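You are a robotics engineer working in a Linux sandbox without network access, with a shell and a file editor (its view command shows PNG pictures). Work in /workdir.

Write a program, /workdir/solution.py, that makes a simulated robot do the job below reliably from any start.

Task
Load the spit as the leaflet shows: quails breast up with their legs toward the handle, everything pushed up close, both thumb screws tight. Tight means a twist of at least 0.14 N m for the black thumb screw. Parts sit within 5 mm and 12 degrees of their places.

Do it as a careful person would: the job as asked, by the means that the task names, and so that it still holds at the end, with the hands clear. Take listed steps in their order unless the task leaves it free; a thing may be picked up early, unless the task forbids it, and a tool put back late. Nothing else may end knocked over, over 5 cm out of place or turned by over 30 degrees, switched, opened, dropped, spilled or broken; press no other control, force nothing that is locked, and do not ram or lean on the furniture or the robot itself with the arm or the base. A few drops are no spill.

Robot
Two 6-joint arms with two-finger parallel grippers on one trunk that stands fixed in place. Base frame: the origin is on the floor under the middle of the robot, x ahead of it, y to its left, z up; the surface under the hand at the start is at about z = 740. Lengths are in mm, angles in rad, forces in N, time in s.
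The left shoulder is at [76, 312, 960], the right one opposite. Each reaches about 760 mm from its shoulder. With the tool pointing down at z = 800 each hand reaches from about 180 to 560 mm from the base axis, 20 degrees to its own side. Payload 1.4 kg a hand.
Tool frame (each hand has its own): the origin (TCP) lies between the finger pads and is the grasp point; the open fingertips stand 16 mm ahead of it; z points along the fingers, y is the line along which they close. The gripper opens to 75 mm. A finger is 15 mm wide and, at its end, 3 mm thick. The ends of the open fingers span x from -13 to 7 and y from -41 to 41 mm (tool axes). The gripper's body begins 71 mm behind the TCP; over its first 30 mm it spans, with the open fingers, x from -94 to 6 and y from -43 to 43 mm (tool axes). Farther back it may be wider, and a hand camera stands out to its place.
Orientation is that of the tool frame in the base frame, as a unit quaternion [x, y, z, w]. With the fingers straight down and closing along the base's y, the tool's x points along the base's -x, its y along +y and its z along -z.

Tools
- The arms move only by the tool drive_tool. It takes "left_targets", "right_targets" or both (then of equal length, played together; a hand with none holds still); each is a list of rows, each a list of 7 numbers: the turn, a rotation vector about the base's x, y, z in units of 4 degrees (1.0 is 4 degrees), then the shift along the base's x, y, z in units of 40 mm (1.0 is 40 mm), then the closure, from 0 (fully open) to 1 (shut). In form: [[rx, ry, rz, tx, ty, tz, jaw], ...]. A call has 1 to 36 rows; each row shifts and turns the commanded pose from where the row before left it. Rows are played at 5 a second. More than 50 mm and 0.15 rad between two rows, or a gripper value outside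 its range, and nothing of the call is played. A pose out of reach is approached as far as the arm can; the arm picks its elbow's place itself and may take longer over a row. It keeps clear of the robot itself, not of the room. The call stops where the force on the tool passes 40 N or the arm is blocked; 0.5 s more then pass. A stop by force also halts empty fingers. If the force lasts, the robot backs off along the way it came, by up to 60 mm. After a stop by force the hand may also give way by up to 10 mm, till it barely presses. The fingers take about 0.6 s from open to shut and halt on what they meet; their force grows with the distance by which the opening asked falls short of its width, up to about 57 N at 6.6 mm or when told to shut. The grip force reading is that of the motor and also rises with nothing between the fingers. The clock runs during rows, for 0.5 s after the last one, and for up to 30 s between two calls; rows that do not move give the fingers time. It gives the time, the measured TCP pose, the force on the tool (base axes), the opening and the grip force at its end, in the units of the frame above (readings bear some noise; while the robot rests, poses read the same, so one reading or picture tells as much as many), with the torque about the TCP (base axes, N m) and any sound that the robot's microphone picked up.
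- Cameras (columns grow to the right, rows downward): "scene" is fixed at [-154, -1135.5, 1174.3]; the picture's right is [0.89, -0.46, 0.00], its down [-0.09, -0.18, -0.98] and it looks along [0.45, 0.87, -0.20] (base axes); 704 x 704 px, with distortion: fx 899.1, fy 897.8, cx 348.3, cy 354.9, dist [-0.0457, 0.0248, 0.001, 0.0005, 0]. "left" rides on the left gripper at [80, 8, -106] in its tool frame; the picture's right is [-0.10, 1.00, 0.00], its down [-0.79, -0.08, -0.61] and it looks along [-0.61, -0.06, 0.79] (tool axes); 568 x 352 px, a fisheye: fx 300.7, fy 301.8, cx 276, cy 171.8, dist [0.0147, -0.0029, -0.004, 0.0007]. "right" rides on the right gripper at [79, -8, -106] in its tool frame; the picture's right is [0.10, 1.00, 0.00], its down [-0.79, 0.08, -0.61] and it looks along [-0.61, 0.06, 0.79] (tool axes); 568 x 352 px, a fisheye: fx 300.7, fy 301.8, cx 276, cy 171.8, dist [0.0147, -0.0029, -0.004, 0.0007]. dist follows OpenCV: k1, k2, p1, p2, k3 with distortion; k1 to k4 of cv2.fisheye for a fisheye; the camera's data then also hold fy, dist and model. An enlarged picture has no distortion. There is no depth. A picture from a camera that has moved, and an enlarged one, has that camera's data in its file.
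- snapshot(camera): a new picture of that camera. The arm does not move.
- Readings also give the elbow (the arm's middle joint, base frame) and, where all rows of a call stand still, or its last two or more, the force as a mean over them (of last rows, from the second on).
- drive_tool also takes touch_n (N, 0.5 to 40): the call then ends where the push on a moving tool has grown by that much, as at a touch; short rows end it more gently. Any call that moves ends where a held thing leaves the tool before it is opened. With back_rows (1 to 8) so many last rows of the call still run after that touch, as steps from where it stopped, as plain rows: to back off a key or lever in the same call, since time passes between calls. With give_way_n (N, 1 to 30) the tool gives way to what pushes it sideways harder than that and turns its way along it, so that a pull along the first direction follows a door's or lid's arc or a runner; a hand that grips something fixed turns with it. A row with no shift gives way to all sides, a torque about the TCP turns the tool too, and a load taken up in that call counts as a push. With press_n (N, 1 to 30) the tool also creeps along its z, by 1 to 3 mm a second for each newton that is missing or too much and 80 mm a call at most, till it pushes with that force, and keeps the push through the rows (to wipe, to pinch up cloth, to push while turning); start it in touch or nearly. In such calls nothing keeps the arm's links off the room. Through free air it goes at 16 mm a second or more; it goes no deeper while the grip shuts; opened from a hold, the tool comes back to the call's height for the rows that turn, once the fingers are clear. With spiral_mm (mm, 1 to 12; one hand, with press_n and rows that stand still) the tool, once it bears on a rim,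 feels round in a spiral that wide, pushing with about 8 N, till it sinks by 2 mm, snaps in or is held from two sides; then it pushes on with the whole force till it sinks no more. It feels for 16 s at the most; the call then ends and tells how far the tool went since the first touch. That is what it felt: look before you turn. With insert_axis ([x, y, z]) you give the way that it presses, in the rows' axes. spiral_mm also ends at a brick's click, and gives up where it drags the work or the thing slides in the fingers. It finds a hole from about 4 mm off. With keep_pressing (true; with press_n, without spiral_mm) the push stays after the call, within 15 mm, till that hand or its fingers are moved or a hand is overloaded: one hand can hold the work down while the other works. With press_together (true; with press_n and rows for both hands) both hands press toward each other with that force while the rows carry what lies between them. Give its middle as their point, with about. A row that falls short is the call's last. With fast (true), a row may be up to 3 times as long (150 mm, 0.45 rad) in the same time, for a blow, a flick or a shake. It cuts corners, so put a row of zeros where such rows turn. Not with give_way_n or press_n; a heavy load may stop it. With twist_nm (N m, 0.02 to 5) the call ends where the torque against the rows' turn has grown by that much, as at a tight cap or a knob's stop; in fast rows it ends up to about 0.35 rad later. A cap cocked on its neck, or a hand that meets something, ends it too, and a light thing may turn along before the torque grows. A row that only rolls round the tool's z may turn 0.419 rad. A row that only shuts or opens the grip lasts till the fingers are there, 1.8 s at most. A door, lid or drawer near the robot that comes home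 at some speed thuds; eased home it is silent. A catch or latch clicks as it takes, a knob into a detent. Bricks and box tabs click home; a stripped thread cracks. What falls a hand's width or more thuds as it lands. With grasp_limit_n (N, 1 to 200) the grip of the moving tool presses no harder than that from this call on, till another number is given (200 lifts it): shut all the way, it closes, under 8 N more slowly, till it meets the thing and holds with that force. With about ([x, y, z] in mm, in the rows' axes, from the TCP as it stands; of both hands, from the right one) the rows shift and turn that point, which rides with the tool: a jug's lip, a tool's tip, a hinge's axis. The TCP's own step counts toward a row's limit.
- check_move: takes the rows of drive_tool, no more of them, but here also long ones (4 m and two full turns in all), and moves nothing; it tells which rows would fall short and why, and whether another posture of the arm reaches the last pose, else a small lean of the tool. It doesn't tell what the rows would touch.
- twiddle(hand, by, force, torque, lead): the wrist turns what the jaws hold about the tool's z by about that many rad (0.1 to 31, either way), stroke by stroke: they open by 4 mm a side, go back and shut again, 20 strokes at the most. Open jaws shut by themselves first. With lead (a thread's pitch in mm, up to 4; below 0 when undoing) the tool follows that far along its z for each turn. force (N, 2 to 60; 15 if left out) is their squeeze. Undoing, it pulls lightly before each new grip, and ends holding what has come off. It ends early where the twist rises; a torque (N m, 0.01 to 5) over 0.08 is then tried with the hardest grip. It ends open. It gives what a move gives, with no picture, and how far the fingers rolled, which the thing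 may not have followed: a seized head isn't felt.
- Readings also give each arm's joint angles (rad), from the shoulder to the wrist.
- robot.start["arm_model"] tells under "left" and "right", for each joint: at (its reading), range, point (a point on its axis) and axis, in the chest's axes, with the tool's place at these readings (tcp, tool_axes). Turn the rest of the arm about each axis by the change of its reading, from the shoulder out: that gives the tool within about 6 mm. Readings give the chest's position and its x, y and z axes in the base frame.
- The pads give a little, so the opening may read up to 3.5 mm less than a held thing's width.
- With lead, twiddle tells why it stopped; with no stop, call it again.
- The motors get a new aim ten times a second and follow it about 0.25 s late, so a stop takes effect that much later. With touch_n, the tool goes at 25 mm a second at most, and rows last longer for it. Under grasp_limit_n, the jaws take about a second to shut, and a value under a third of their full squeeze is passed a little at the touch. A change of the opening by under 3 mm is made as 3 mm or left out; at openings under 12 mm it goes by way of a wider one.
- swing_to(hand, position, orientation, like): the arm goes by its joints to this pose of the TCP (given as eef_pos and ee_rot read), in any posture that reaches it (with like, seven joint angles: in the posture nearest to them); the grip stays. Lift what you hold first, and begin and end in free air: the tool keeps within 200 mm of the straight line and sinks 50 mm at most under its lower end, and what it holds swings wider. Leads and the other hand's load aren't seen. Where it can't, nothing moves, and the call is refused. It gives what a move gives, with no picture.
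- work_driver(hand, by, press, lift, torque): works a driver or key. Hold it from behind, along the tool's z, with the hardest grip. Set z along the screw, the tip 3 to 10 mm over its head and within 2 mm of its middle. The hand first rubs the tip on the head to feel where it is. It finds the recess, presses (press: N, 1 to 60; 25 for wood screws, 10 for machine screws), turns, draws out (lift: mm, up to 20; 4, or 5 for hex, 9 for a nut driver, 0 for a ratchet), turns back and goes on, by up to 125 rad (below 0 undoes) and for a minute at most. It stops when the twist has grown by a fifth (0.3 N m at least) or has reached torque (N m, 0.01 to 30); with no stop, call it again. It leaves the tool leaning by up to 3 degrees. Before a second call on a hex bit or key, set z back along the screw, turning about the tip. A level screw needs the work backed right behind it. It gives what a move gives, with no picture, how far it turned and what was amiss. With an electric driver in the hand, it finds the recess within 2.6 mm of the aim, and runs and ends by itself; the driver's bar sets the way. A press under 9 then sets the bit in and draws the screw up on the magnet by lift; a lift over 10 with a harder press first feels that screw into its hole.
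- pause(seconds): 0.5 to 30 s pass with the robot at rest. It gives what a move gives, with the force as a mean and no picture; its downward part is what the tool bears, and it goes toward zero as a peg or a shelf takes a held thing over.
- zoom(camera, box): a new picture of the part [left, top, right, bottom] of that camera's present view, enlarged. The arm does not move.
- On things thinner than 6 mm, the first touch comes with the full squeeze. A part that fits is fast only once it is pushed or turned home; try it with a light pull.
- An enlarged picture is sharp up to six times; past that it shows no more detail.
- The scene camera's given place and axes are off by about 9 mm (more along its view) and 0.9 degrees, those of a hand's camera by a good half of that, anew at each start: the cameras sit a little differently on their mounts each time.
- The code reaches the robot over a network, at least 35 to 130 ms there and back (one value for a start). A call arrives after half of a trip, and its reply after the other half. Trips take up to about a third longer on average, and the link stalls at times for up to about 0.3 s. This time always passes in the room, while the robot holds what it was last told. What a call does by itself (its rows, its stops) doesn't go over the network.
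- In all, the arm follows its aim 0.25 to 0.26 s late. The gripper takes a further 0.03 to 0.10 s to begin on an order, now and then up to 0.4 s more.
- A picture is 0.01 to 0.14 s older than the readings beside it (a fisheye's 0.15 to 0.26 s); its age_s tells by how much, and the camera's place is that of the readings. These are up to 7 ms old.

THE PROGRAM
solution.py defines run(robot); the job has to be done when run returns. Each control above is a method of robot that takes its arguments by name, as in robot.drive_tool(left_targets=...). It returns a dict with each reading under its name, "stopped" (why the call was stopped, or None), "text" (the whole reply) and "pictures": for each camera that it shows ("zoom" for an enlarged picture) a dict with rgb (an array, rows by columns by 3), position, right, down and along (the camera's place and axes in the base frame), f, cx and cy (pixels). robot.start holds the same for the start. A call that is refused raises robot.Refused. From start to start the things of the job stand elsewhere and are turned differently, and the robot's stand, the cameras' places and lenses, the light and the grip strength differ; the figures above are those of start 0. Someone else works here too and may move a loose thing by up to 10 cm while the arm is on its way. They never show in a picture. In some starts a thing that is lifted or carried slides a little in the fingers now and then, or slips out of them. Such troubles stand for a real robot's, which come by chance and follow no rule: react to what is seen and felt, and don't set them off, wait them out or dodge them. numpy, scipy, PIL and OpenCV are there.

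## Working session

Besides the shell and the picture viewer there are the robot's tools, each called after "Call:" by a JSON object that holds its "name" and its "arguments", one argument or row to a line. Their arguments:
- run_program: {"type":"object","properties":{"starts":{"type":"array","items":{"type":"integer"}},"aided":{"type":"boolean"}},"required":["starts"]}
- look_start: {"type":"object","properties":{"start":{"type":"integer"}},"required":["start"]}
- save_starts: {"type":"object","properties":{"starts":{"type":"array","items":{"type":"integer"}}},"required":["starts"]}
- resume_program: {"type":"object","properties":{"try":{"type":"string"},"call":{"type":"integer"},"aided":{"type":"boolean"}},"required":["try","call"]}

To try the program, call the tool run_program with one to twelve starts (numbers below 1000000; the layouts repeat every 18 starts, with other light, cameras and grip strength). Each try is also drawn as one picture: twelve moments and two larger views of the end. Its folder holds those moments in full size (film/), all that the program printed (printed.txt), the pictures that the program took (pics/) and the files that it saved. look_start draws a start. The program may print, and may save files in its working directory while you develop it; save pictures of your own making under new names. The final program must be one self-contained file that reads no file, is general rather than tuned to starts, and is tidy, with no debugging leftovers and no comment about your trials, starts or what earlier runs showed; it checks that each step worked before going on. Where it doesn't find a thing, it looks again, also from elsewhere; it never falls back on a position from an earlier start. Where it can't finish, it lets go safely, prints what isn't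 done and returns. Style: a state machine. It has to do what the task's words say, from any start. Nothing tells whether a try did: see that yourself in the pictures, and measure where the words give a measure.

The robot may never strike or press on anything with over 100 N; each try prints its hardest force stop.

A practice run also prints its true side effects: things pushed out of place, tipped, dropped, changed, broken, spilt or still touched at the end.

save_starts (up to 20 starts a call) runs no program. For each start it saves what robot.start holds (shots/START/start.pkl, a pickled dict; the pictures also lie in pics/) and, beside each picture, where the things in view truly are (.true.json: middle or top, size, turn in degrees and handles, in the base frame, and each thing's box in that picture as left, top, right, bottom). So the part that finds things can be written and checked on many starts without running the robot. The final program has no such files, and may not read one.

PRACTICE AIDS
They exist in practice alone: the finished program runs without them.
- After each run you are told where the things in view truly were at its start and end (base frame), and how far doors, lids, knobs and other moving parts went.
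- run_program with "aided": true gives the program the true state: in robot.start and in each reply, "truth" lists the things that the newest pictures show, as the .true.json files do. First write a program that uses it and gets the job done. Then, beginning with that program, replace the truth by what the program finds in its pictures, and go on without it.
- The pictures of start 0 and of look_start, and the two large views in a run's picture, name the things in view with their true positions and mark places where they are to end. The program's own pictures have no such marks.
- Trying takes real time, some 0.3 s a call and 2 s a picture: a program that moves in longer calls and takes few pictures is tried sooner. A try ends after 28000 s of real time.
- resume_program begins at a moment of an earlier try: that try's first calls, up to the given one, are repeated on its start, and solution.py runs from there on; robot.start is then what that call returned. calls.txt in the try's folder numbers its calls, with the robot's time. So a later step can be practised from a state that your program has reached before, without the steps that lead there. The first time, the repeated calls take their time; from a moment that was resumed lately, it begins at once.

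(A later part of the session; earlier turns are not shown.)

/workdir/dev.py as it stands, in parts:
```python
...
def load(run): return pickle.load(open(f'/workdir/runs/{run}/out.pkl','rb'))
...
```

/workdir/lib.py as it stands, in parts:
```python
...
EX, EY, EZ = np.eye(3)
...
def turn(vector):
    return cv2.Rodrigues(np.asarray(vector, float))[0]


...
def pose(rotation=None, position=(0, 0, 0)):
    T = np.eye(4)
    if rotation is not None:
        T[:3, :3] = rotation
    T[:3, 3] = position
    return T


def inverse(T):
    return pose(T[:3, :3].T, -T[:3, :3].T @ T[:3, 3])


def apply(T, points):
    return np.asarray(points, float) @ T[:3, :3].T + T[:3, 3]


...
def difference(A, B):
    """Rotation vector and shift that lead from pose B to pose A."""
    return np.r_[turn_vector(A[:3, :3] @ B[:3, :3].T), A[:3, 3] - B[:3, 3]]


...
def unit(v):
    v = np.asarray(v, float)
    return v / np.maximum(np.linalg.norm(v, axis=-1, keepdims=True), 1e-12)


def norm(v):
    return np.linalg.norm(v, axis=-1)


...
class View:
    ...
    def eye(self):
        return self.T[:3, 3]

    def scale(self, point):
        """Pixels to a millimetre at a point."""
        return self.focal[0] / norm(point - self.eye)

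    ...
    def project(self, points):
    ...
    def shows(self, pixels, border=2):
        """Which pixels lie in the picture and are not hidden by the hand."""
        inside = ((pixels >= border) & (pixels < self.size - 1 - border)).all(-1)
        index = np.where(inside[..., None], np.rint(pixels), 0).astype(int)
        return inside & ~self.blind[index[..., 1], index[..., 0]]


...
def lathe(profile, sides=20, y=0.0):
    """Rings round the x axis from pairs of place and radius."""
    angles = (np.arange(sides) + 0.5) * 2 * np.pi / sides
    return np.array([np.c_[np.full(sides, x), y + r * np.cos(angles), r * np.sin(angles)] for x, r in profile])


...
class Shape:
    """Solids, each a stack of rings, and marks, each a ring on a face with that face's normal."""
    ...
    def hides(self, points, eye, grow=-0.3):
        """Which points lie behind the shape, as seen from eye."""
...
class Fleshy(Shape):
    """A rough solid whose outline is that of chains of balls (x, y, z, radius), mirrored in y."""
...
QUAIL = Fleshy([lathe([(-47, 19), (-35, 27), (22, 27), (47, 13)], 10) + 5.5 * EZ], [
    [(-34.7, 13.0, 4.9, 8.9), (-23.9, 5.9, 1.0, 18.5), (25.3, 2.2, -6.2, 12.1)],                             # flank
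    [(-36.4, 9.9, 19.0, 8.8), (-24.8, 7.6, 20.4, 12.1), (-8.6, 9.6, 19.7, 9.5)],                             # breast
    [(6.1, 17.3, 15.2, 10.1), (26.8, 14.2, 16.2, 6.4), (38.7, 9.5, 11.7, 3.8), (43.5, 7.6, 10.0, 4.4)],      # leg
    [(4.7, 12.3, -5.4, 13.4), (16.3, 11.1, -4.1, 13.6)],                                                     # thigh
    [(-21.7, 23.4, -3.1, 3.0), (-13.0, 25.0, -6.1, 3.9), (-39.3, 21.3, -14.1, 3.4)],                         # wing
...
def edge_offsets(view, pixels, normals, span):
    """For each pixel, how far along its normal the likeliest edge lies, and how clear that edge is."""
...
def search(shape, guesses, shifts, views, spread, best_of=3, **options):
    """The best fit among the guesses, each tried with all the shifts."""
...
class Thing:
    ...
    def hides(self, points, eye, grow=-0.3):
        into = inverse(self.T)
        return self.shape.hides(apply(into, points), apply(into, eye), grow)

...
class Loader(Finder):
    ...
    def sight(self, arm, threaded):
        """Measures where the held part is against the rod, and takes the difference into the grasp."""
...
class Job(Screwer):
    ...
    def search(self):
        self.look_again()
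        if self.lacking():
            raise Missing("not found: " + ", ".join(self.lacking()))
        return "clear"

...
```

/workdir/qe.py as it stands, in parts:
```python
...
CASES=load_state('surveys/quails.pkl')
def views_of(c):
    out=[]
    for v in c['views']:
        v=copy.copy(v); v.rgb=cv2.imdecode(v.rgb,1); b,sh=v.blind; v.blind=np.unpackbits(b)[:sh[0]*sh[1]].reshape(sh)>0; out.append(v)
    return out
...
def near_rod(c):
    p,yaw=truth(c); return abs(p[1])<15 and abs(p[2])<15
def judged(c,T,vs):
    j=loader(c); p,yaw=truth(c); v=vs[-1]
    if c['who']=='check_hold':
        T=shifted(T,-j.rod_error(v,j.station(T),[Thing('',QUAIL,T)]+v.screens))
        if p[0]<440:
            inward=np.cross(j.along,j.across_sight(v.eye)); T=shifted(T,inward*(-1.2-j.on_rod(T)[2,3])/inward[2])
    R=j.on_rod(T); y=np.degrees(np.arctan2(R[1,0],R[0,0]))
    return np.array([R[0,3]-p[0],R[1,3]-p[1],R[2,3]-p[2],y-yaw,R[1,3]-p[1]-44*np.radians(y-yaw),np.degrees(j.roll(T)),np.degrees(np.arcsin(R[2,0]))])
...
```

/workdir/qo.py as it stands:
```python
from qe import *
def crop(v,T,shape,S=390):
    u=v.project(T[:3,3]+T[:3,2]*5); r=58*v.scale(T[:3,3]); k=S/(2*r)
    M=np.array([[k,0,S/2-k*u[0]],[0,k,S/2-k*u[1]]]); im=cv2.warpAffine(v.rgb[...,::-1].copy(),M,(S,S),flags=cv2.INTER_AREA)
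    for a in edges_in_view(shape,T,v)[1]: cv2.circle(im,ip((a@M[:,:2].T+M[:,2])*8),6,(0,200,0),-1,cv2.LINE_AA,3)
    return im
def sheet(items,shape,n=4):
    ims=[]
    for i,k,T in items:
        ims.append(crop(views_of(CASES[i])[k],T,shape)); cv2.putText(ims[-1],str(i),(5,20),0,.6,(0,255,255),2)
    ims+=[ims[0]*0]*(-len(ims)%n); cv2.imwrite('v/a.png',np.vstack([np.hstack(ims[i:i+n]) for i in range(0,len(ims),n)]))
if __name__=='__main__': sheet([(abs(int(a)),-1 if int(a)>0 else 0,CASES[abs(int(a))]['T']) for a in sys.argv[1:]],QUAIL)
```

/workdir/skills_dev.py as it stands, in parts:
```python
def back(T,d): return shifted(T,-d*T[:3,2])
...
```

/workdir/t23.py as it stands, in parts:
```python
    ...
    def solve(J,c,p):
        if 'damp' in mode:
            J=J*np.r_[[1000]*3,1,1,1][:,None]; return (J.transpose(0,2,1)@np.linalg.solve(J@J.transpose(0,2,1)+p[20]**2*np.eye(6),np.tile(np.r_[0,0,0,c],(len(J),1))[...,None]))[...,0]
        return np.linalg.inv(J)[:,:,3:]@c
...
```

View /workdir/v/a.png

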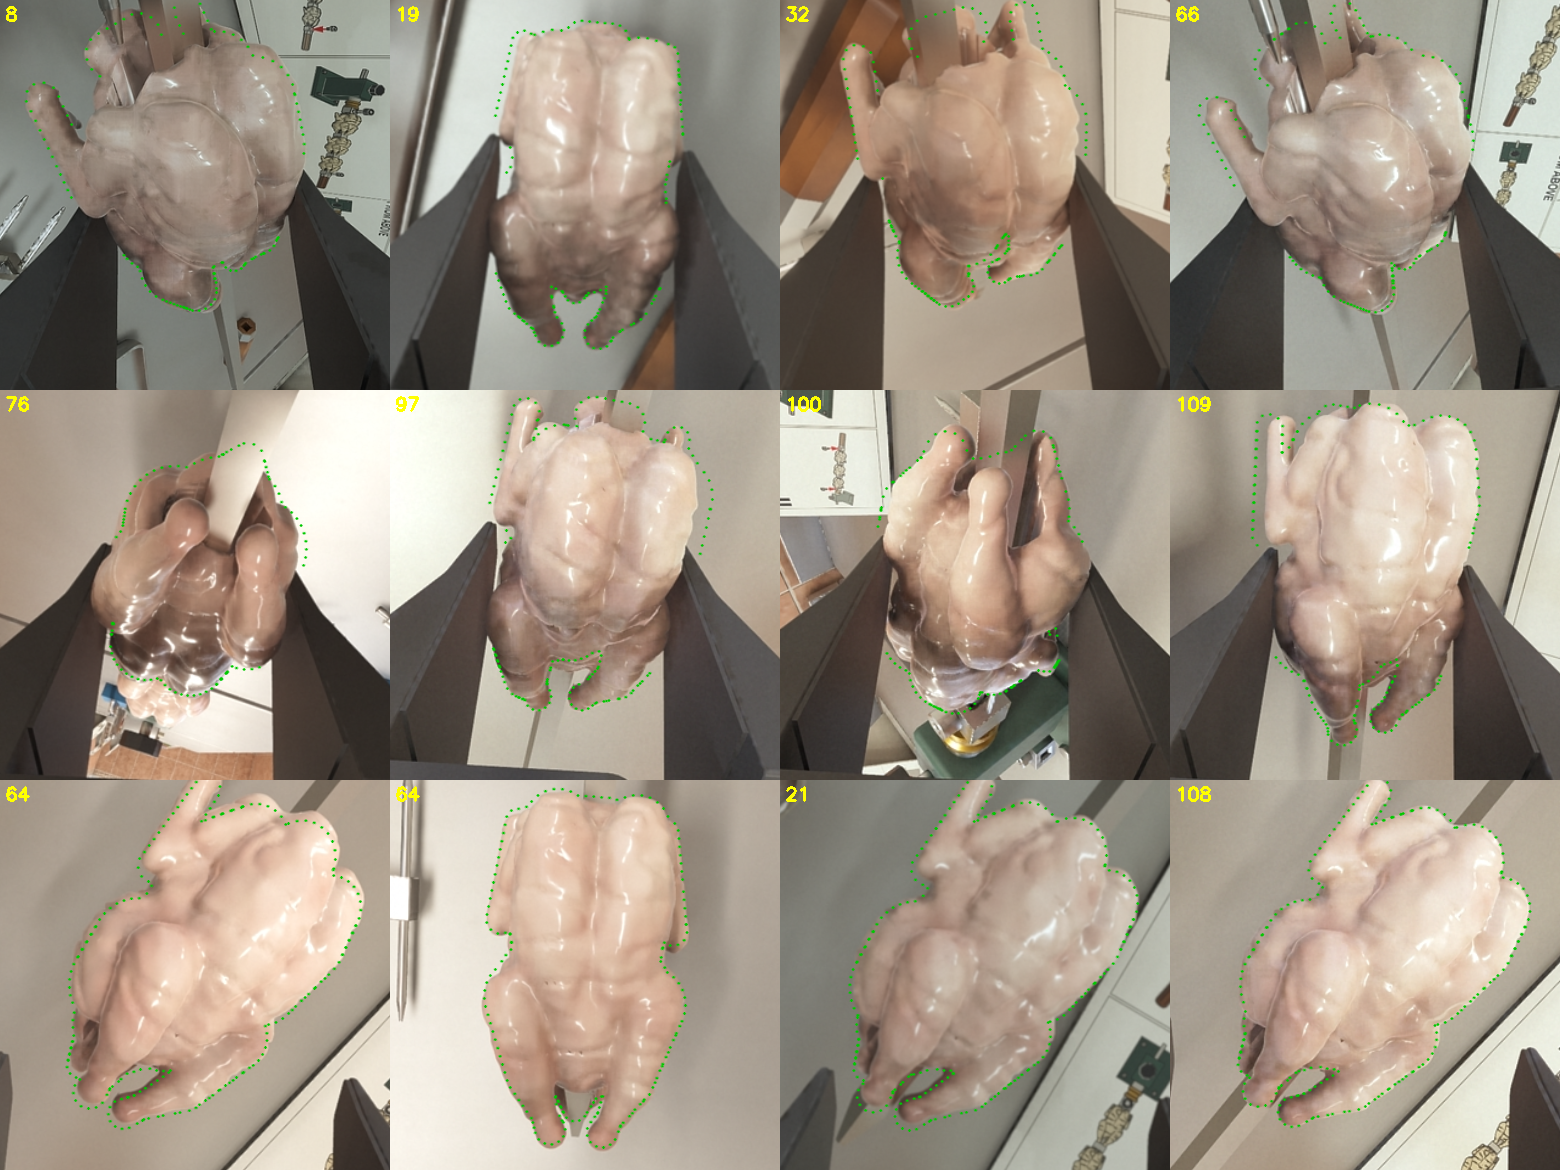

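```bash
cd /workdir && cat > qm.py <<'EOF'
from qo import *
import scipy.sparse as sp
from scipy.sparse.linalg import spsolve
CH0=[
    [(-34.7, 13.0, 4.9, 8.9), (-23.9, 5.9, 1.0, 18.5),(0,4,-2.5,15.3), (25.3, 2.2, -6.2, 12.1)],
    [(-36.4, 9.9, 19.0, 8.8), (-24.8, 7.6, 20.4, 12.1),(-16,8.6,20,10.8), (-8.6, 9.6, 19.7, 9.5)],
    [(-34,11,12,9),(-14,10,11,11)],
    [(6.1, 17.3, 15.2, 10.1),(16,16,15.7,8.3), (26.8, 14.2, 16.2, 6.4), (38.7, 9.5, 11.7, 3.8), (43.5, 7.6, 10.0, 4.4)],
    [(4.7, 12.3, -5.4, 13.4), (16.3, 11.1, -4.1, 13.6)],
    [(-21.7, 23.4, -3.1, 3.0), (-13.0, 25.0, -6.1, 3.9),(-26,23,-10,3.6), (-39.3, 21.3, -14.1, 3.4)],
    [(-42.1, 4.4, -10.9, 4.9), (-42.1, 0.0, -10.9, 4.9)],
    [(-34,12,-6,6),(-39,7,-6,3)],
    [(27,11,0,6),(38,7,-1,3)],
    [(10,3,12,11),(21,3,11,9)],
    [(29.7, 0.0, -8.8, 9.2), (41.5, 0.0, -9.8, 3.8)]]
class M(Fleshy):
    def __init__(s,chains):
        Shape.__init__(s,[lathe([(-47, 19), (-35, 27), (22, 27), (47, 13)], 10) + 5.5 * EZ],spacing=6)
        s.chains=chains; P=np.concatenate(chains); W=[]; o=0
        for ch in chains:
            for k in range(len(ch)-1):
                for t in np.linspace(0,1,int(norm(P[o+k]-P[o+k+1])/2.5)+2)[(k>0):]:
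                    w=np.zeros(len(P)); w[o+k]=1-t; w[o+k+1]=t; W.append(w)
            o+=len(ch)
        s.P=P; s.W=np.array(W+W); s.sign=np.repeat([1,-1],len(W)); s.balls=s.W@P; s.balls[:,1]*=s.sign
    def detail(s,eye):
        centres,radii=s.balls[:,:3],s.balls[:,3]; sight=unit(centres-eye); counts=(radii*3).astype(int); ball=np.repeat(np.arange(len(radii)),counts)
        angles=np.concatenate([np.arange(n)*2*np.pi/max(n,1) for n in counts])[:,None]; sw=unit(np.cross(sight,EX+.3*EY))
        out=sw[ball]*np.cos(angles)+np.cross(sight,sw)[ball]*np.sin(angles); pts=centres[ball]+out*radii[ball,None]
        rays,lim=unit(pts-eye),np.sqrt(1-((radii-.12)/norm(centres-eye))**2); free=np.arange(len(pts))
        for some in (slice(None,None,6),slice(None)): free=free[~(rays[free]@sight[some].T>lim[some]).any(1)]
        return pts[free],out[free],ball[free]
def half(v):
    v=copy.copy(v); k=2 if v.rgb.shape[0]>500 else 1
    if k>1:
        v.rgb=cv2.resize(v.rgb,None,fx=.5,fy=.5,interpolation=cv2.INTER_AREA); v.blind=cv2.resize(v.blind.astype(np.uint8),v.rgb.shape[1::-1],interpolation=cv2.INTER_NEAREST)>0
        v.focal=v.focal/2; v.centre=(v.centre+.5)/2-.5; v.size=np.array(v.rgb.shape[1::-1])
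    return v
if __name__=='__main__':
    S=[dict(i=i,T0=c['T'],T=c['T'],views=[half(v) for v in views_of(c)],who=c['who']) for i,c in enumerate(CASES) if c['f']>.44 and not 77<i<92 and i not in(112,6)]
    for s in S: s['sh']=np.zeros((len(s['views']),2))
    print(len(S),sum(len(s['views']) for s in S),S[0]['views'][0].rgb.shape)
    chains=[np.array(c,float) for c in CH0]; P0=np.concatenate(chains); t0=time.time()
    for span in (3,3,3,2.5,2.5,2.5,2,2,2,1.5,1.5,1.5,1.2,1.2,1.2):
        m=M(chains); n=m.P.size; H=np.eye(n)/2.5**2+np.eye(n)/.7**2; g=-(m.P-P0).ravel()/2.5**2; back=[]; fs=collections.defaultdict(list)
        for s in S:
            T=s['T']; nv=len(s['views']); A=[];B=[];O=[];Wt=[]
            for k,v in enumerate(s['views']):
                p,out,ball=m.detail(apply(inverse(T),v.eye)); pw=apply(T,p); ow=out@T[:3,:3].T; u=v.project(pw); keep=v.shows(u,4)
                for th in v.screens: keep[keep]=~th.hides(pw[keep],v.eye)
                p,out,ball,pw,ow,u=(a[keep] for a in (p,out,ball,pw,ow,u)); d=(v.project(pw+.5*ow)-u)*2; sc=norm(d); nn=d/sc[:,None]; s0=v.scale(T[:3,3])
                o,cl=edge_offsets(v,u+s['sh'][k]*s0,nn,max(span*s0,2.)); o=o/sc
                a=np.zeros((len(p),6+2*nv)); a[:,:3]=np.cross(p,out); a[:,3:6]=out; a[:,6+2*k:8+2*k]=nn
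                e=np.c_[out*np.c_[np.ones(len(p)),m.sign[ball],np.ones(len(p))],np.ones(len(p))]
                A.append(a); B.append((m.W[ball][:,:,None]*e[:,None,:]).reshape(len(p),-1)); O.append(o); Wt.append(cl/(1+(o/(.45*span))**2)**2/(3*.35*span)**2)
                fs[s['who']].append(np.mean(cl*(np.abs(o)<.63)))
            A,B,O,Wt=(np.concatenate(x) for x in (A,B,O,Wt))
            pw=np.r_[np.array([.08,.05,.08,3,3,3])**-2,np.full(2*nv,(.9 if nv>1 else .05)**-2)]
            Ha=np.linalg.inv(np.diag(pw)+(A.T*Wt)@A); ga=(A.T*Wt)@O-pw*np.r_[difference(inverse(s['T0'])@T,np.eye(4)),s['sh'].ravel()]; C=(A.T*Wt)@B
            H+=((B.T*Wt)@B-C.T@Ha@C)*.3; g+=((B.T*Wt)@O-C.T@Ha@ga)*.3; back.append((Ha,ga,C))
        dP=np.linalg.solve(H,g)
        for s,(Ha,ga,C) in zip(S,back):
            d=Ha@(ga-C@dP); s['T']=s['T']@pose(turn(d[:3]),d[3:6]); s['sh']+=d[6:].reshape(-1,2)
        P=m.P+dP.reshape(-1,4); P[:,3]=np.maximum(P[:,3],1.5); chains=np.split(P,np.cumsum([len(c) for c in chains])[:-1])
        print(span,{k:round(float(np.mean(v)),3) for k,v in fs.items()},'%.2f %.0fs'%(np.abs(dP).max(),time.time()-t0),flush=True)
    for c in chains: print([tuple(round(float(x),1) for x in r) for r in c])
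    for who in fs: print(who,np.mean([difference(inverse(s['T0'])@s['T'],np.eye(4))*[57,57,57,1,1,1] for s in S if s['who']==who],0))
    pickle.dump(chains,open('surveys/chains.pkl','wb')); by={s['i']:s['T'] for s in S}
    sheet([(abs(a),-1 if a>0 else 0,by[abs(a)]) for a in (8,19,32,66,76,97,100,109,-64,64,-21,-108)],M(chains))
EOF
timeout 570 python3 qm.py
```

```text
95 135 (284, 284, 3)
3 {'observe': 0.564, 'take': 0.633, 'check_hold': 0.47, 'measure_on_rod': 0.484} 0.20 1s
3 {'observe': 0.667, 'take': 0.665, 'check_hold': 0.51, 'measure_on_rod': 0.548} 0.16 2s
3 {'observe': 0.686, 'take': 0.678, 'check_hold': 0.53, 'measure_on_rod': 0.569} 0.12 3s
2.5 {'observe': 0.69, 'take': 0.69, 'check_hold': 0.533, 'measure_on_rod': 0.577} 0.14 3s
2.5 {'observe': 0.691, 'take': 0.693, 'check_hold': 0.541, 'measure_on_rod': 0.594} 0.14 4s
2.5 {'observe': 0.695, 'take': 0.697, 'check_hold': 0.545, 'measure_on_rod': 0.599} 0.14 5s
2 {'observe': 0.697, 'take': 0.695, 'check_hold': 0.549, 'measure_on_rod': 0.607} 0.15 6s
2 {'observe': 0.7, 'take': 0.693, 'check_hold': 0.552, 'measure_on_rod': 0.618} 0.13 7s
2 {'observe': 0.7, 'take': 0.694, 'check_hold': 0.553, 'measure_on_rod': 0.623} 0.12 8s
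1.5 {'observe': 0.704, 'take': 0.696, 'check_hold': 0.553, 'measure_on_rod': 0.626} 0.10 8s
1.5 {'observe': 0.705, 'take': 0.693, 'check_hold': 0.553, 'measure_on_rod': 0.628} 0.10 9s
1.5 {'observe': 0.704, 'take': 0.692, 'check_hold': 0.556, 'measure_on_rod': 0.632} 0.09 10s
1.2 {'observe': 0.708, 'take': 0.696, 'check_hold': 0.558, 'measure_on_rod': 0.635} 0.10 11s
1.2 {'observe': 0.706, 'take': 0.694, 'check_hold': 0.557, 'measure_on_rod': 0.641} 0.09 12s
1.2 {'observe': 0.705, 'take': 0.694, 'check_hold': 0.554, 'measure_on_rod': 0.644} 0.09 13s
[(-34.7, 13.5, 4.4, 8.3), (-23.3, 6.5, 1.2, 18.3), (0.2, 4.4, -2.2, 15.7), (26.5, 1.6, -6.2, 12.2)]
[(-36.1, 9.9, 18.7, 9.1), (-24.7, 7.6, 20.0, 12.3), (-16.1, 8.7, 20.1, 11.1), (-8.6, 9.6, 19.4, 9.5)]
[(-33.5, 11.4, 12.1, 9.1), (-14.0, 10.0, 11.0, 11.0)]
[(5.9, 16.6, 15.5, 10.7), (16.6, 16.2, 14.8, 8.4), (27.2, 13.8, 16.3, 6.4), (38.6, 9.3, 11.6, 4.1), (43.2, 7.5, 10.0, 4.4)]
[(5.3, 11.8, -7.0, 13.8), (16.2, 10.8, -4.3, 13.9)]
[(-21.9, 23.5, -3.2, 3.2), (-13.6, 25.0, -5.5, 3.8), (-26.5, 23.7, -10.3, 3.0), (-39.3, 21.7, -14.9, 3.1)]
[(-42.0, 4.3, -11.3, 4.9), (-42.3, 0.0, -11.5, 5.2)]
[(-33.5, 11.8, -5.8, 5.4), (-38.9, 6.9, -5.9, 2.9)]
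[(27.0, 10.8, 0.8, 6.0), (38.2, 7.0, 0.3, 3.5)]
[(10.0, 3.0, 12.0, 11.0), (21.3, 3.1, 11.3, 9.4)]
[(29.8, 0.0, -8.7, 9.4), (40.5, -0.0, -10.0, 4.2)]
observe [ 0.3 -0.1 -0.1  0.2  0.1  0. ]
take [ 0.2  0.3  0.3  0.2 -0.  -0.4]
check_hold [ 0.1 -0.4 -0.1  0.3  0.1 -0.5]
measure_on_rod [ 0.4  0.1  0.2 -0.  -0.2  0.6]
```

View /workdir/v/a.png

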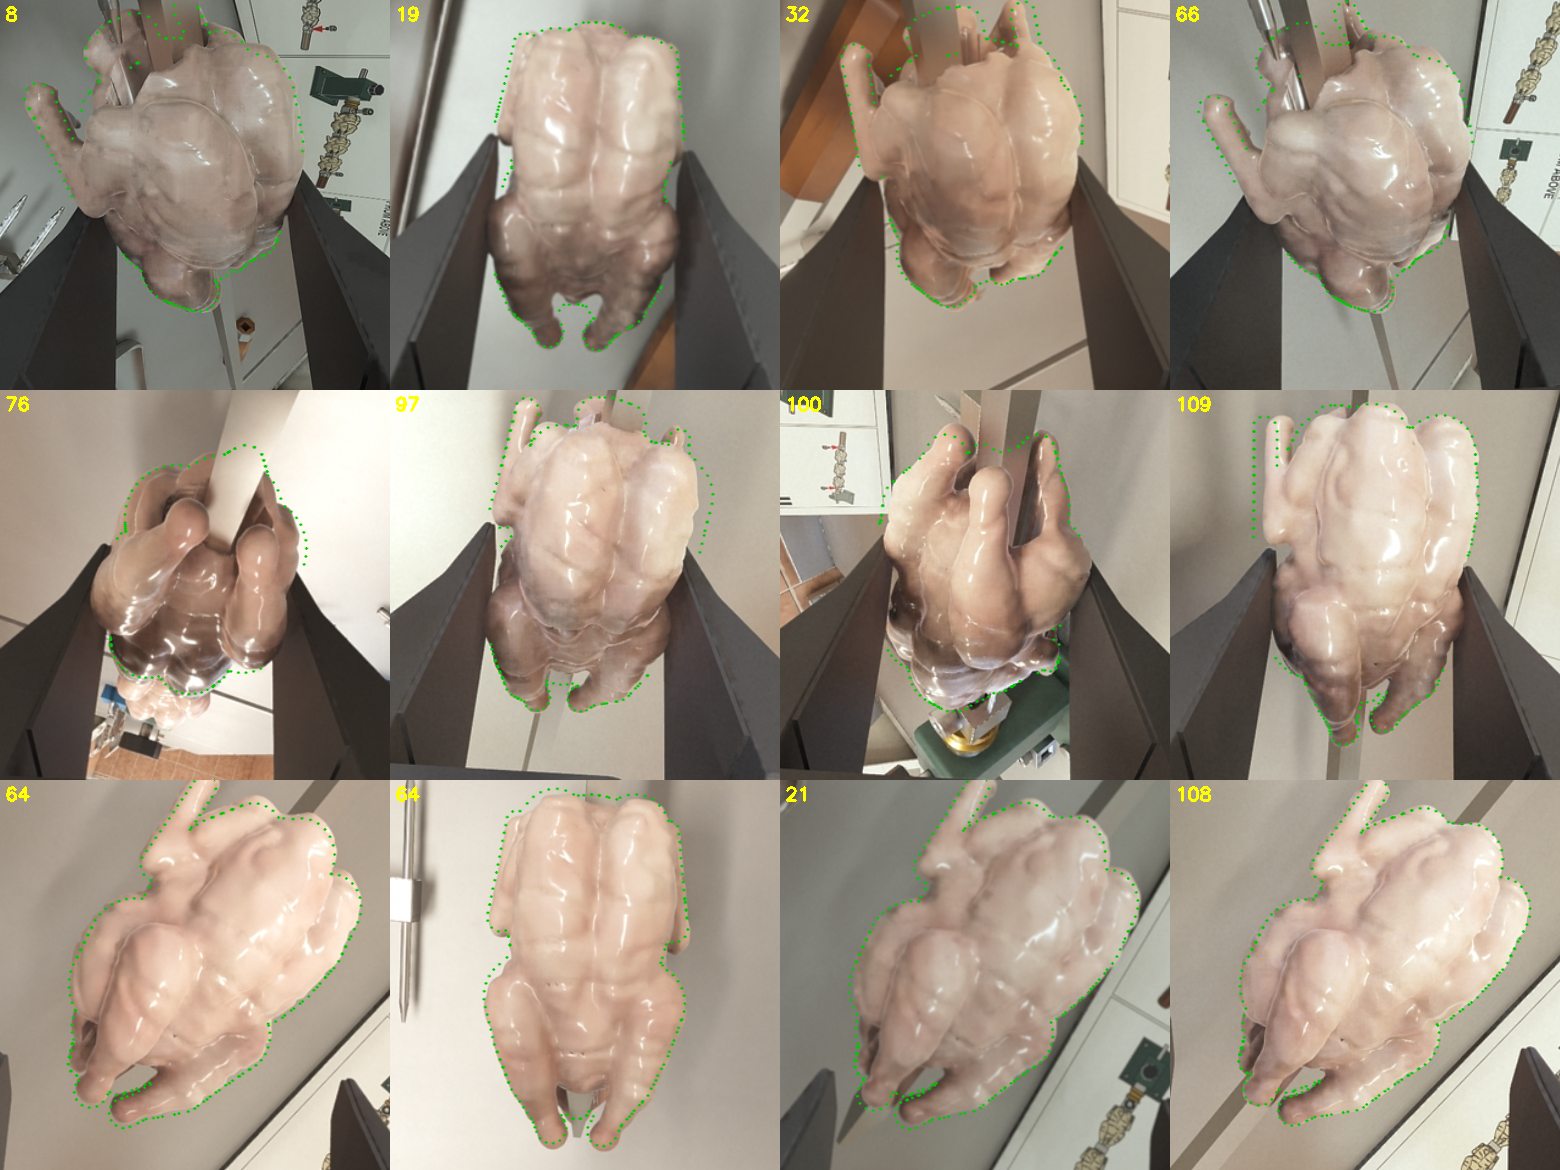

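```bash
cd /workdir && sed -e 's/s.P=P; s.W=np.array(W+W); s.sign=np.repeat(\[1,-1\],len(W))/s.P=P; s.W=np.array(W); s.sign=np.ones(len(W))/' -e 's/chains=\[np.array(c,float) for c in CH0\]/chains=[np.array(c,float)*[1,k,1,1] for c in CH0 for k in (1,-1)]/' -e 's/for span in (3,3,3,2.5,2.5,2.5,2,2,2,1.5,1.5,1.5,1.2,1.2,1.2)/for span in np.repeat((5,4,3,2.5,2,1.5,1.2),6)/' -e 's/np.array(\[.08,.05,.08,3,3,3\])/np.array([.15,.1,.1,5,5,5])/' -e 's/2.5\*\*2/4**2/g' qm.py > qm2.py; timeout 570 python3 qm2.py | awk 'NR%6==0 || NR>42'
```

```text
5.0 {'observe': 0.659, 'take': 0.685, 'check_hold': 0.553, 'measure_on_rod': 0.56} 0.13 5s
4.0 {'observe': 0.695, 'take': 0.714, 'check_hold': 0.585, 'measure_on_rod': 0.61} 0.11 12s
3.0 {'observe': 0.707, 'take': 0.727, 'check_hold': 0.606, 'measure_on_rod': 0.645} 0.05 19s
2.5 {'observe': 0.721, 'take': 0.727, 'check_hold': 0.609, 'measure_on_rod': 0.666} 0.06 26s
2.0 {'observe': 0.729, 'take': 0.716, 'check_hold': 0.618, 'measure_on_rod': 0.667} 0.07 32s
1.5 {'observe': 0.741, 'take': 0.725, 'check_hold': 0.621, 'measure_on_rod': 0.675} 0.11 38s
1.2 {'observe': 0.744, 'take': 0.718, 'check_hold': 0.616, 'measure_on_rod': 0.677} 0.07 43s
1.2 {'observe': 0.745, 'take': 0.717, 'check_hold': 0.612, 'measure_on_rod': 0.677} 0.07 44s
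[(-34.7, 13.6, 4.5, 8.4), (-22.9, 6.9, 0.8, 18.3), (0.1, 4.3, -2.3, 15.6), (26.0, 1.8, -6.3, 12.1)]
[(-35.4, -14.4, 4.7, 7.3), (-22.8, -6.8, 0.1, 17.7), (0.2, -4.6, -1.8, 15.8), (26.8, -1.5, -6.4, 12.1)]
[(-36.3, 10.2, 18.6, 8.8), (-24.1, 7.6, 20.4, 12.0), (-16.2, 9.1, 19.8, 11.1), (-8.3, 9.7, 19.2, 9.6)]
[(-36.0, -9.6, 18.9, 9.0), (-25.5, -7.3, 19.7, 12.3), (-16.1, -8.8, 19.5, 10.9), (-8.8, -9.5, 19.4, 9.3)]
[(-34.2, 11.4, 12.4, 9.4), (-14.0, 10.1, 11.0, 11.1)]
[(-33.8, -10.9, 12.1, 8.9), (-14.1, -10.1, 11.0, 11.1)]
[(5.8, 15.4, 15.0, 11.8), (14.8, 16.1, 15.4, 8.2), (26.9, 13.6, 15.9, 7.1), (38.8, 9.2, 11.8, 4.1), (43.3, 7.7, 9.5, 4.4)]
[(7.0, -17.8, 14.4, 9.9), (17.3, -16.5, 15.3, 8.0), (27.7, -13.8, 16.3, 6.2), (38.0, -9.6, 11.3, 4.1), (43.3, -7.3, 10.0, 4.4)]
[(4.7, 12.3, -5.6, 13.8), (16.0, 11.5, -4.0, 13.6)]
[(4.7, -11.4, -7.1, 13.6), (17.0, -10.3, -3.8, 14.0)]
[(-22.0, 23.6, -3.2, 3.3), (-12.7, 24.5, -5.9, 4.6), (-26.5, 23.2, -9.8, 3.4), (-40.6, 22.5, -14.3, 1.9)]
[(-21.9, -23.5, -3.3, 3.1), (-13.8, -24.5, -5.7, 4.0), (-24.3, -24.2, -9.3, 2.8), (-39.1, -22.1, -14.4, 2.9)]
[(-41.9, 4.5, -11.9, 5.0), (-42.6, 0.6, -11.8, 5.0)]
[(-42.1, -4.4, -11.1, 4.7), (-42.6, 0.5, -11.8, 5.0)]
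[(-33.4, 11.7, -5.8, 5.3), (-39.1, 7.0, -5.8, 3.0)]
[(-33.3, -12.0, -5.7, 5.3), (-38.4, -6.8, -5.9, 2.4)]
[(27.2, 10.7, 0.9, 6.0), (38.4, 6.7, 1.2, 4.9)]
[(26.9, -10.8, 0.7, 5.9), (37.8, -7.0, -0.2, 3.2)]
[(10.0, 3.0, 12.0, 11.0), (20.3, 2.9, 10.2, 8.1)]
[(10.0, -3.0, 12.0, 11.0), (20.1, -2.6, 10.1, 7.7)]
[(29.9, -0.1, -8.1, 9.0), (40.4, 0.1, -10.1, 4.4)]
[(29.9, -0.1, -8.1, 9.0), (40.4, 0.1, -10.1, 4.4)]
observe [ 0.1 -0.   0.2  0.1 -0.2  0.2]
take [-0.1  0.1  0.1  0.2 -0.1 -0.5]
check_hold [ 0.5 -1.2 -0.   0.4  0.2 -1.3]
measure_on_rod [ 0.4 -0.   0.1 -0.1 -0.2  0.7]
```

View /workdir/v/a.png

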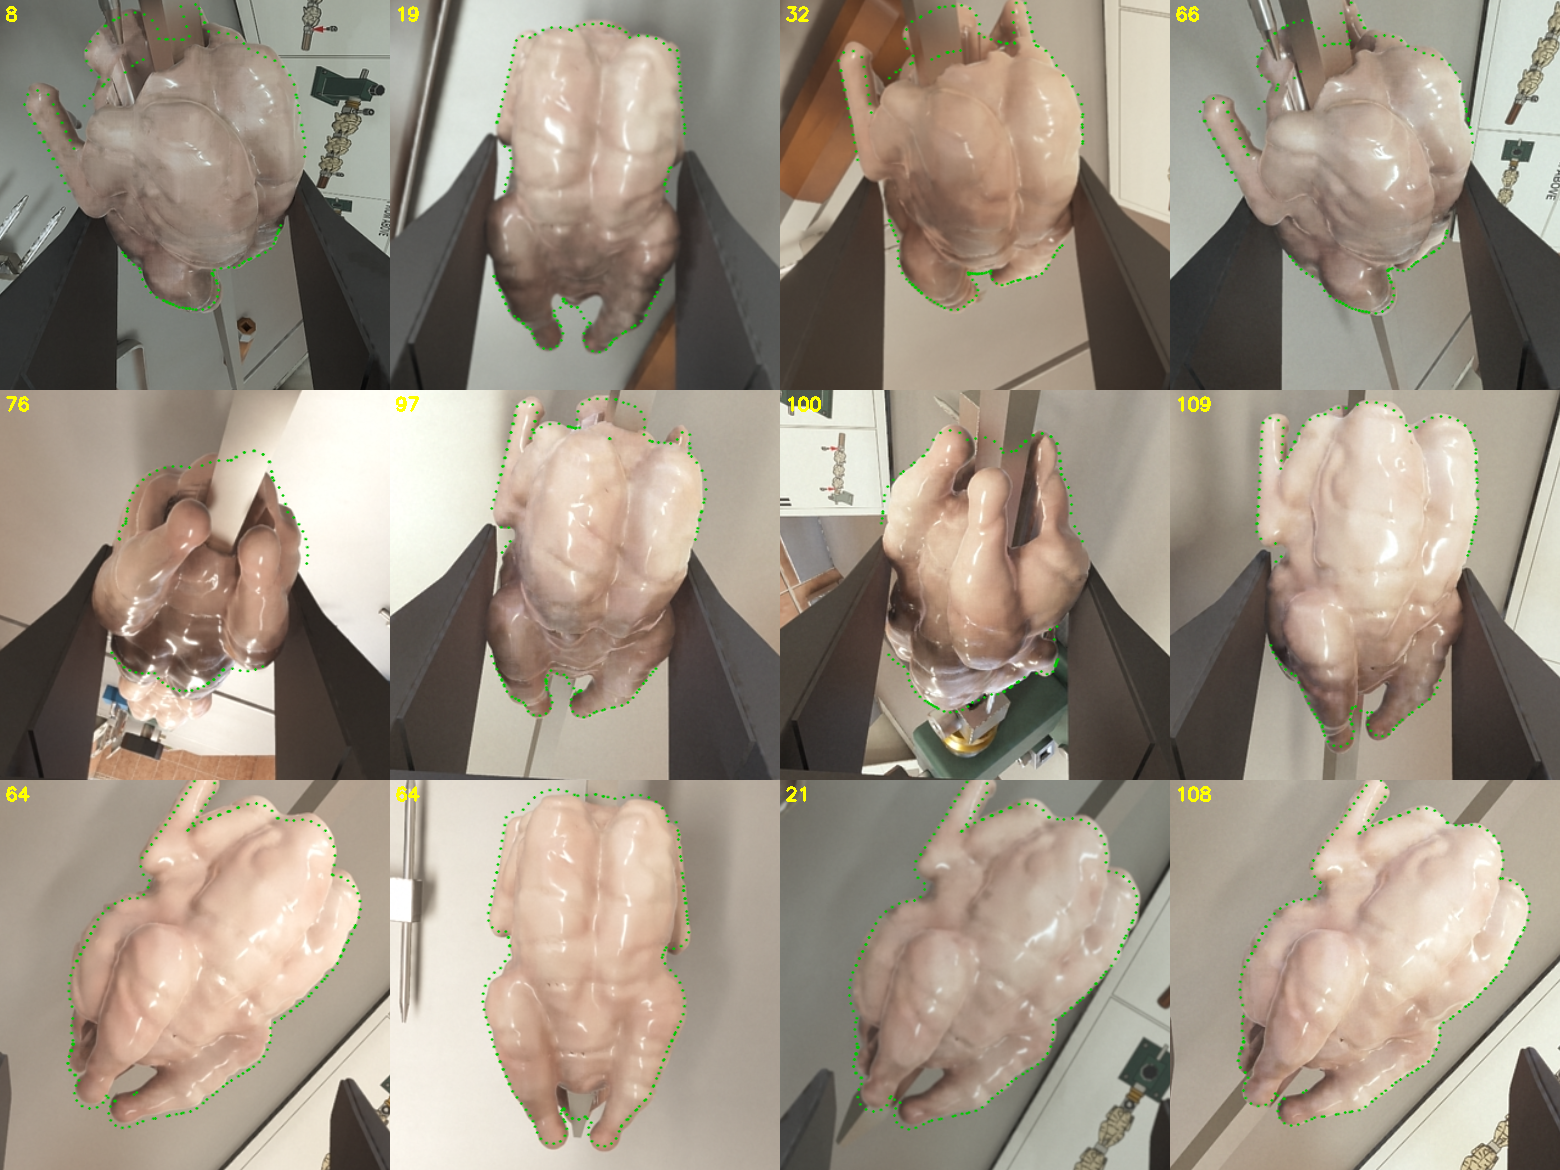

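```bash
cd /workdir && sed -e 's/for span in (3,3,3,2.5,2.5,2.5,2,2,2,1.5,1.5,1.5,1.2,1.2,1.2)/for span in np.repeat((5,4,3,2.5,2,1.5,1.2),8)/' -e 's/np.array(\[.08,.05,.08,3,3,3\])/np.array([.15,.1,.1,5,5,5])/' -e 's/2.5\*\*2/4**2/g' qm.py > qm3.py; timeout 570 python3 qm3.py | awk 'NR>55'
cat > qt2.py <<'EOF'
from qm import *
NEW=Fleshy([lathe([(-47, 19), (-35, 27), (22, 27), (47, 13)], 10) + 5.5 * EZ],pickle.load(open('surveys/chains.pkl','rb')))
SP=(5,4,3,2.5,2,1.5,1.2); SP2=(5,5,4,4,3,3,2.5,2.5,2,2,1.5,1.2)
def run_case(c,vs,shape,spread,spans,best=3):
    T,found=search(shape,c['guesses'],c['shifts'],vs,spread or c['spread'],best,spans=spans,view_slack=0.9 if len(vs)>1 else 0.05)
    return judged(c,T,vs),found
if __name__=='__main__':
    VAR=[(QUAIL,None,SP),(NEW,None,SP),(NEW,(.1,.06,.1,4,4,3),SP),(NEW,(.1,.06,.1,4,4,3),SP2),(NEW,(.15,.1,.1,5,5,5),SP2)]
    part=int(sys.argv[1])
    for i,c in enumerate(CASES):
        if near_rod(c) and i%2==part and not 77<i<92 and c['who']=='check_hold':
            out='%3d %s %2d '%(i,c['who'][:2],len(c['guesses'])); vs=views_of(c)
            for f in VAR:
                e,found=run_case(c,vs,*f); out+='| %.2f %5.1f %4.1f %4.1f %3.0f '%(found,e[0],e[1],e[4],e[5])
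            print(out,flush=True)
EOF
(timeout 300 python3 qt2.py 0 > o1.txt & timeout 300 python3 qt2.py 1 > o2.txt; wait); sort -n o1.txt o2.txt
```

```text
1.2 {'observe': 0.703, 'take': 0.671, 'check_hold': 0.583, 'measure_on_rod': 0.685} 0.05 52s
1.2 {'observe': 0.703, 'take': 0.673, 'check_hold': 0.583, 'measure_on_rod': 0.685} 0.05 53s
[(-35.6, 14.5, 4.4, 7.2), (-23.0, 7.6, 0.8, 17.4), (0.1, 4.5, -2.0, 15.8), (27.0, 1.1, -6.8, 12.2)]
[(-36.0, 9.9, 18.5, 9.2), (-24.4, 7.5, 19.9, 12.3), (-16.1, 8.7, 20.1, 11.0), (-8.6, 9.5, 19.3, 9.6)]
[(-33.1, 11.6, 12.4, 9.1), (-14.0, 10.1, 11.0, 11.1)]
[(5.9, 15.6, 15.1, 11.7), (16.9, 16.1, 14.3, 8.5), (26.9, 13.3, 16.0, 7.1), (38.8, 9.2, 11.6, 4.1), (43.3, 7.5, 9.8, 4.4)]
[(5.8, 11.4, -7.4, 14.2), (16.2, 10.3, -4.2, 14.3)]
[(-21.9, 23.5, -3.4, 3.2), (-13.6, 24.9, -5.3, 3.9), (-25.1, 24.2, -9.7, 2.7), (-39.6, 21.7, -15.4, 3.0)]
[(-42.9, 5.4, -11.5, 3.8), (-42.9, 0.9, -12.9, 4.5)]
[(-33.3, 11.5, -5.7, 5.1), (-38.8, 7.1, -5.8, 2.7)]
[(26.9, 10.5, 0.6, 5.6), (37.5, 6.6, 2.6, 4.6)]
[(10.0, 2.9, 12.0, 10.9), (20.2, 2.7, 10.0, 7.7)]
[(30.1, -0.0, -7.7, 9.0), (40.3, 0.0, -10.1, 4.5)]
observe [ 0.2 -0.  -0.1  0.1  0.1  0.2]
take [-0.1  0.3  0.3 -0.1 -0.  -0.4]
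check_hold [ 0.5 -1.  -0.   0.5  0.1 -1.1]
measure_on_rod [ 0.5  0.2  0.2 -0.1 -0.2  0.8]
  3 ch 45 | 0.52   0.9  0.1  0.6  -1 | 0.49  -1.8  0.7  1.9  -1 | 0.54  -0.0 -0.0  0.5  -1 | 0.54  -0.1 -0.0  0.5  -1 | 0.66   0.0 -0.2  0.2   0 
  4 ch  5 | 0.54   4.3 -0.1  0.1  -0 | 0.60   4.5 -0.1 -0.1  -0 | 0.63   4.6 -0.1 -0.4   1 | 0.63   4.6 -0.2 -0.3   1 | 0.63   4.6 -0.2 -0.3   1 
  7 ch  5 | 0.42   3.8 -2.0 -0.0   0 | 0.40   3.4 -2.0  0.8   0 | 0.47   2.9  0.7 -0.4  -0 | 0.46   2.9  0.7 -0.4  -0 | 0.49   2.9  0.7 -0.5   0 
  8 ch  5 | 0.56   2.9 -1.4 -0.6  -1 | 0.48   3.0 -1.2 -0.5  -1 | 0.49   2.8 -1.1 -0.5  -1 | 0.48   2.8 -1.1 -0.5  -1 | 0.48   2.7 -1.1 -0.5  -1 
  9 ch  5 | 0.51  -1.0 -0.2 -0.3  -0 | 0.44  -1.0  1.2  6.2   2 | 0.44  -0.9  1.2  6.3   2 | 0.46  -0.9  1.2  6.3   2 | 0.45  -1.0  1.2  6.4   2 
 14 ch 45 | 0.55   1.6  1.2  1.7   0 | 0.68   1.5  0.8  0.9  -0 | 0.71   2.0  0.8  0.8   0 | 0.71   2.0  0.7  0.8   0 | 0.71   2.1  0.8  0.8   0 
 15 ch  5 | 0.55   0.8  0.9  0.9   1 | 0.48   0.9  0.5  0.4   0 | 0.59   2.0  0.3  0.5  -1 | 0.59   2.0  0.3  0.5  -1 | 0.61   2.1  0.3  0.5  -1 
 19 ch  5 | 0.64   2.1  0.1 -0.4  -0 | 0.57   2.3  0.3 -0.2   0 | 0.72   2.8  0.6  0.4   1 | 0.73   2.8  0.6  0.4   1 | 0.76   3.0  0.6  0.5   1 
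 20 ch 25 | 0.38  -5.3 -2.4 -3.8  -6 | 0.43  -5.9 -2.4 -4.5  -6 | 0.46  -5.7 -2.3 -4.3  -6 | 0.45  -5.7 -2.3 -4.3  -6 | 0.45  -5.5 -2.3 -4.1  -6 
 22 ch 25 | 0.43  -2.0  3.1  5.5   2 | 0.32  -2.6 -0.9 -2.1   0 | 0.40   0.7 -0.0 -1.0   1 | 0.43   1.6  0.1 -0.3   0 | 0.44   2.2  0.1 -0.2   1 
 23 ch 25 | 0.34 -19.8  1.1 -4.7 -18 | 0.36 -13.1  5.3  7.0  11 | 0.36 -13.3  5.2  7.1  10 | 0.35 -13.9  5.8  6.4  11 | 0.34 -13.3  6.3  3.5  20 
 29 ch  5 | 0.67   3.9 -0.1 -0.2   1 | 0.71   4.0  0.3  0.4   1 | 0.70   3.9  0.5  0.6   3 | 0.71   4.0  0.5  0.6   2 | 0.70   4.0  0.5  0.6   2 
 30 ch  5 | 0.71   5.5 -0.7 -0.4  -0 | 0.67   5.5 -0.7 -0.6  -0 | 0.67   5.1 -0.6 -0.4   1 | 0.68   5.1 -0.6 -0.4   1 | 0.72   3.9 -0.5 -0.3   2 
 32 ch  5 | 0.50   1.5  0.9  0.7   3 | 0.45   1.1  0.6  0.3   3 | 0.56   3.1  0.3 -0.2   2 | 0.56   3.0  0.3 -0.2   2 | 0.57   3.2  0.2 -0.2   2 
 33 ch 25 | 0.32 -12.4  0.8  3.2  11 | 0.28 -15.7 -1.2  1.3 -15 | 0.29 -20.5  4.1  0.3  15 | 0.31 -12.0 -0.7 -8.2   1 | 0.32 -12.2 -0.7 -8.3   2 
 37 ch  5 | 0.53   1.3  0.7  1.1   1 | 0.52   1.9 -0.4 -1.1   1 | 0.56   2.6 -0.3 -0.8   1 | 0.61   2.4 -0.6 -1.7   3 | 0.63   3.3 -0.0 -0.1  -1 
 62 ch  5 | 0.56  -0.1  0.2  0.3  -0 | 0.56   0.1  0.1  0.1  -1 | 0.61   1.5 -0.5 -0.8  -2 | 0.61   1.5 -0.5 -0.9  -2 | 0.67   1.7 -0.5 -0.8  -1 
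 63 ch  5 | 0.56   0.5  0.1  0.3   0 | 0.57   0.7  0.0  0.2   0 | 0.61   2.0 -0.6 -1.0  -1 | 0.61   2.0 -0.6 -0.9  -1 | 0.70   2.4 -0.6 -0.9  -1 
 65 ch 25 | 0.50   3.1 -1.0 -1.0   0 | 0.42   3.4 -1.0  0.0   0 | 0.48   1.4 -0.9 -0.8   3 | 0.46   1.4 -0.8 -0.8   4 | 0.50   3.5 -0.8 -0.9   3 
 66 ch  5 | 0.51   0.6  1.0  0.9   0 | 0.49   0.8  1.4  2.1   1 | 0.48   1.5  1.3  1.7   2 | 0.48   1.9  1.5  1.7   2 | 0.49   2.2  1.5  1.6   2 
 72 ch 45 | 0.47   0.0 -0.3 -1.2  -1 | 0.56   1.0 -1.3 -1.8  -1 | 0.58   0.9 -1.2 -1.3  -0 | 0.58   0.9 -1.2 -1.2  -0 | 0.61   1.4  0.1 -0.0  -0 
 73 ch  5 | 0.56   2.3 -0.8 -1.0  -1 | 0.49   1.8 -0.7 -0.7  -0 | 0.55   2.2 -0.9 -1.0  -0 | 0.56   2.2 -0.9 -1.0  -0 | 0.67   2.5 -0.9 -1.0   0 
 75 ch  5 | 0.52  -0.5 -0.4 -2.2  -3 | 0.48  -1.1  0.9  0.6  -3 | 0.52  -1.7  0.7 -0.1  -5 | 0.54  -2.0  0.6 -0.1  -3 | 0.64  -2.8  0.0 -1.0  -2 
 76 ch  5 | 0.55  -1.1 -0.8 -2.2  -1 | 0.48  -1.5 -0.2 -2.3  -0 | 0.48  -2.0 -0.3 -2.9  -1 | 0.48  -1.9 -0.4 -3.0  -2 | 0.51  -3.5 -0.1 -2.3  -3 
 95 ch 45 | 0.46   1.3  0.4  0.4  -1 | 0.46   1.6  0.7  0.6  -1 | 0.53   1.8  0.7  0.7  -1 | 0.52   1.9  0.6  0.1   1 | 0.59   2.5  1.1  1.2   2 
 96 ch 45 | 0.45   0.3  1.4  1.6  -0 | 0.40  -0.8  1.8  2.5  -0 | 0.54   1.5  2.0  2.5   3 | 0.54   1.5  2.1  2.5   3 | 0.59   1.9  2.2  2.8   2 
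 97 ch  5 | 0.48   1.6  1.1  1.3   0 | 0.44   0.9  1.1  1.8   0 | 0.54   1.3  1.1  1.9   1 | 0.53   1.2  1.2  1.9   1 | 0.65   3.0  0.5  0.5   4 
 99 ch 25 | 0.47   2.7 -0.6 -0.2   1 | 0.31  -4.4 -1.6 -6.7  20 | 0.33  -3.9 -1.6 -6.6  20 | 0.34  -3.8 -1.5 -6.6  20 | 0.32  -3.9 -1.4 -6.6  19 
100 ch  5 | 0.51   2.1  0.1  0.6  -0 | 0.47   2.0  0.6  1.4  -0 | 0.50   1.8  0.4  1.3  -2 | 0.50   1.8  0.4  1.3  -2 | 0.51   1.6  0.4  1.2  -2 
106 ch  5 | 0.52   1.7  0.8  1.1  -1 | 0.50   1.9  1.5  2.1  -1 | 0.56   3.0  1.4  1.4   2 | 0.56   3.0  1.4  1.4   2 | 0.61   3.6  1.5  1.7   0 
107 ch  5 | 0.48   0.6  0.2  0.2   0 | 0.50   1.0  0.7  1.0   0 | 0.55   1.7  0.5  0.7   0 | 0.56   1.7  0.4  0.8  -0 | 0.61   2.7  0.0  0.1   2 
109 ch  5 | 0.50   2.0 -1.2 -2.7   0 | 0.45   0.6 -1.4 -2.3   0 | 0.53   1.9 -1.1 -1.8  -2 | 0.54   1.9 -1.1 -1.8  -2 | 0.76   2.1  0.0  1.4   1 
110 ch 25 | 0.45  -0.3 -1.2 -2.1  -0 | 0.56   1.0 -2.4 -4.4  -9 | 0.59   1.0 -2.4 -4.4  -8 | 0.72   1.2  0.1  1.1   2 | 0.72   1.2  0.0  1.2   2 
112 ch 25 | 0.54   2.7 -0.1 -0.4   8 | 0.58   2.6  0.6  0.6   8 | 0.61   2.3 -0.1 -0.8   7 | 0.60   2.3 -0.1 -0.9   7 | 0.61   2.0 -0.1 -1.0   7 
113 ch 25 | 0.35   7.2  6.8 13.6  17 | 0.44   6.5  6.7 14.1  17 | 0.42   6.4  6.8 14.1  17 | 0.44   6.5  6.7 14.0  17 | 0.45   6.2  6.4 13.4  16 
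```

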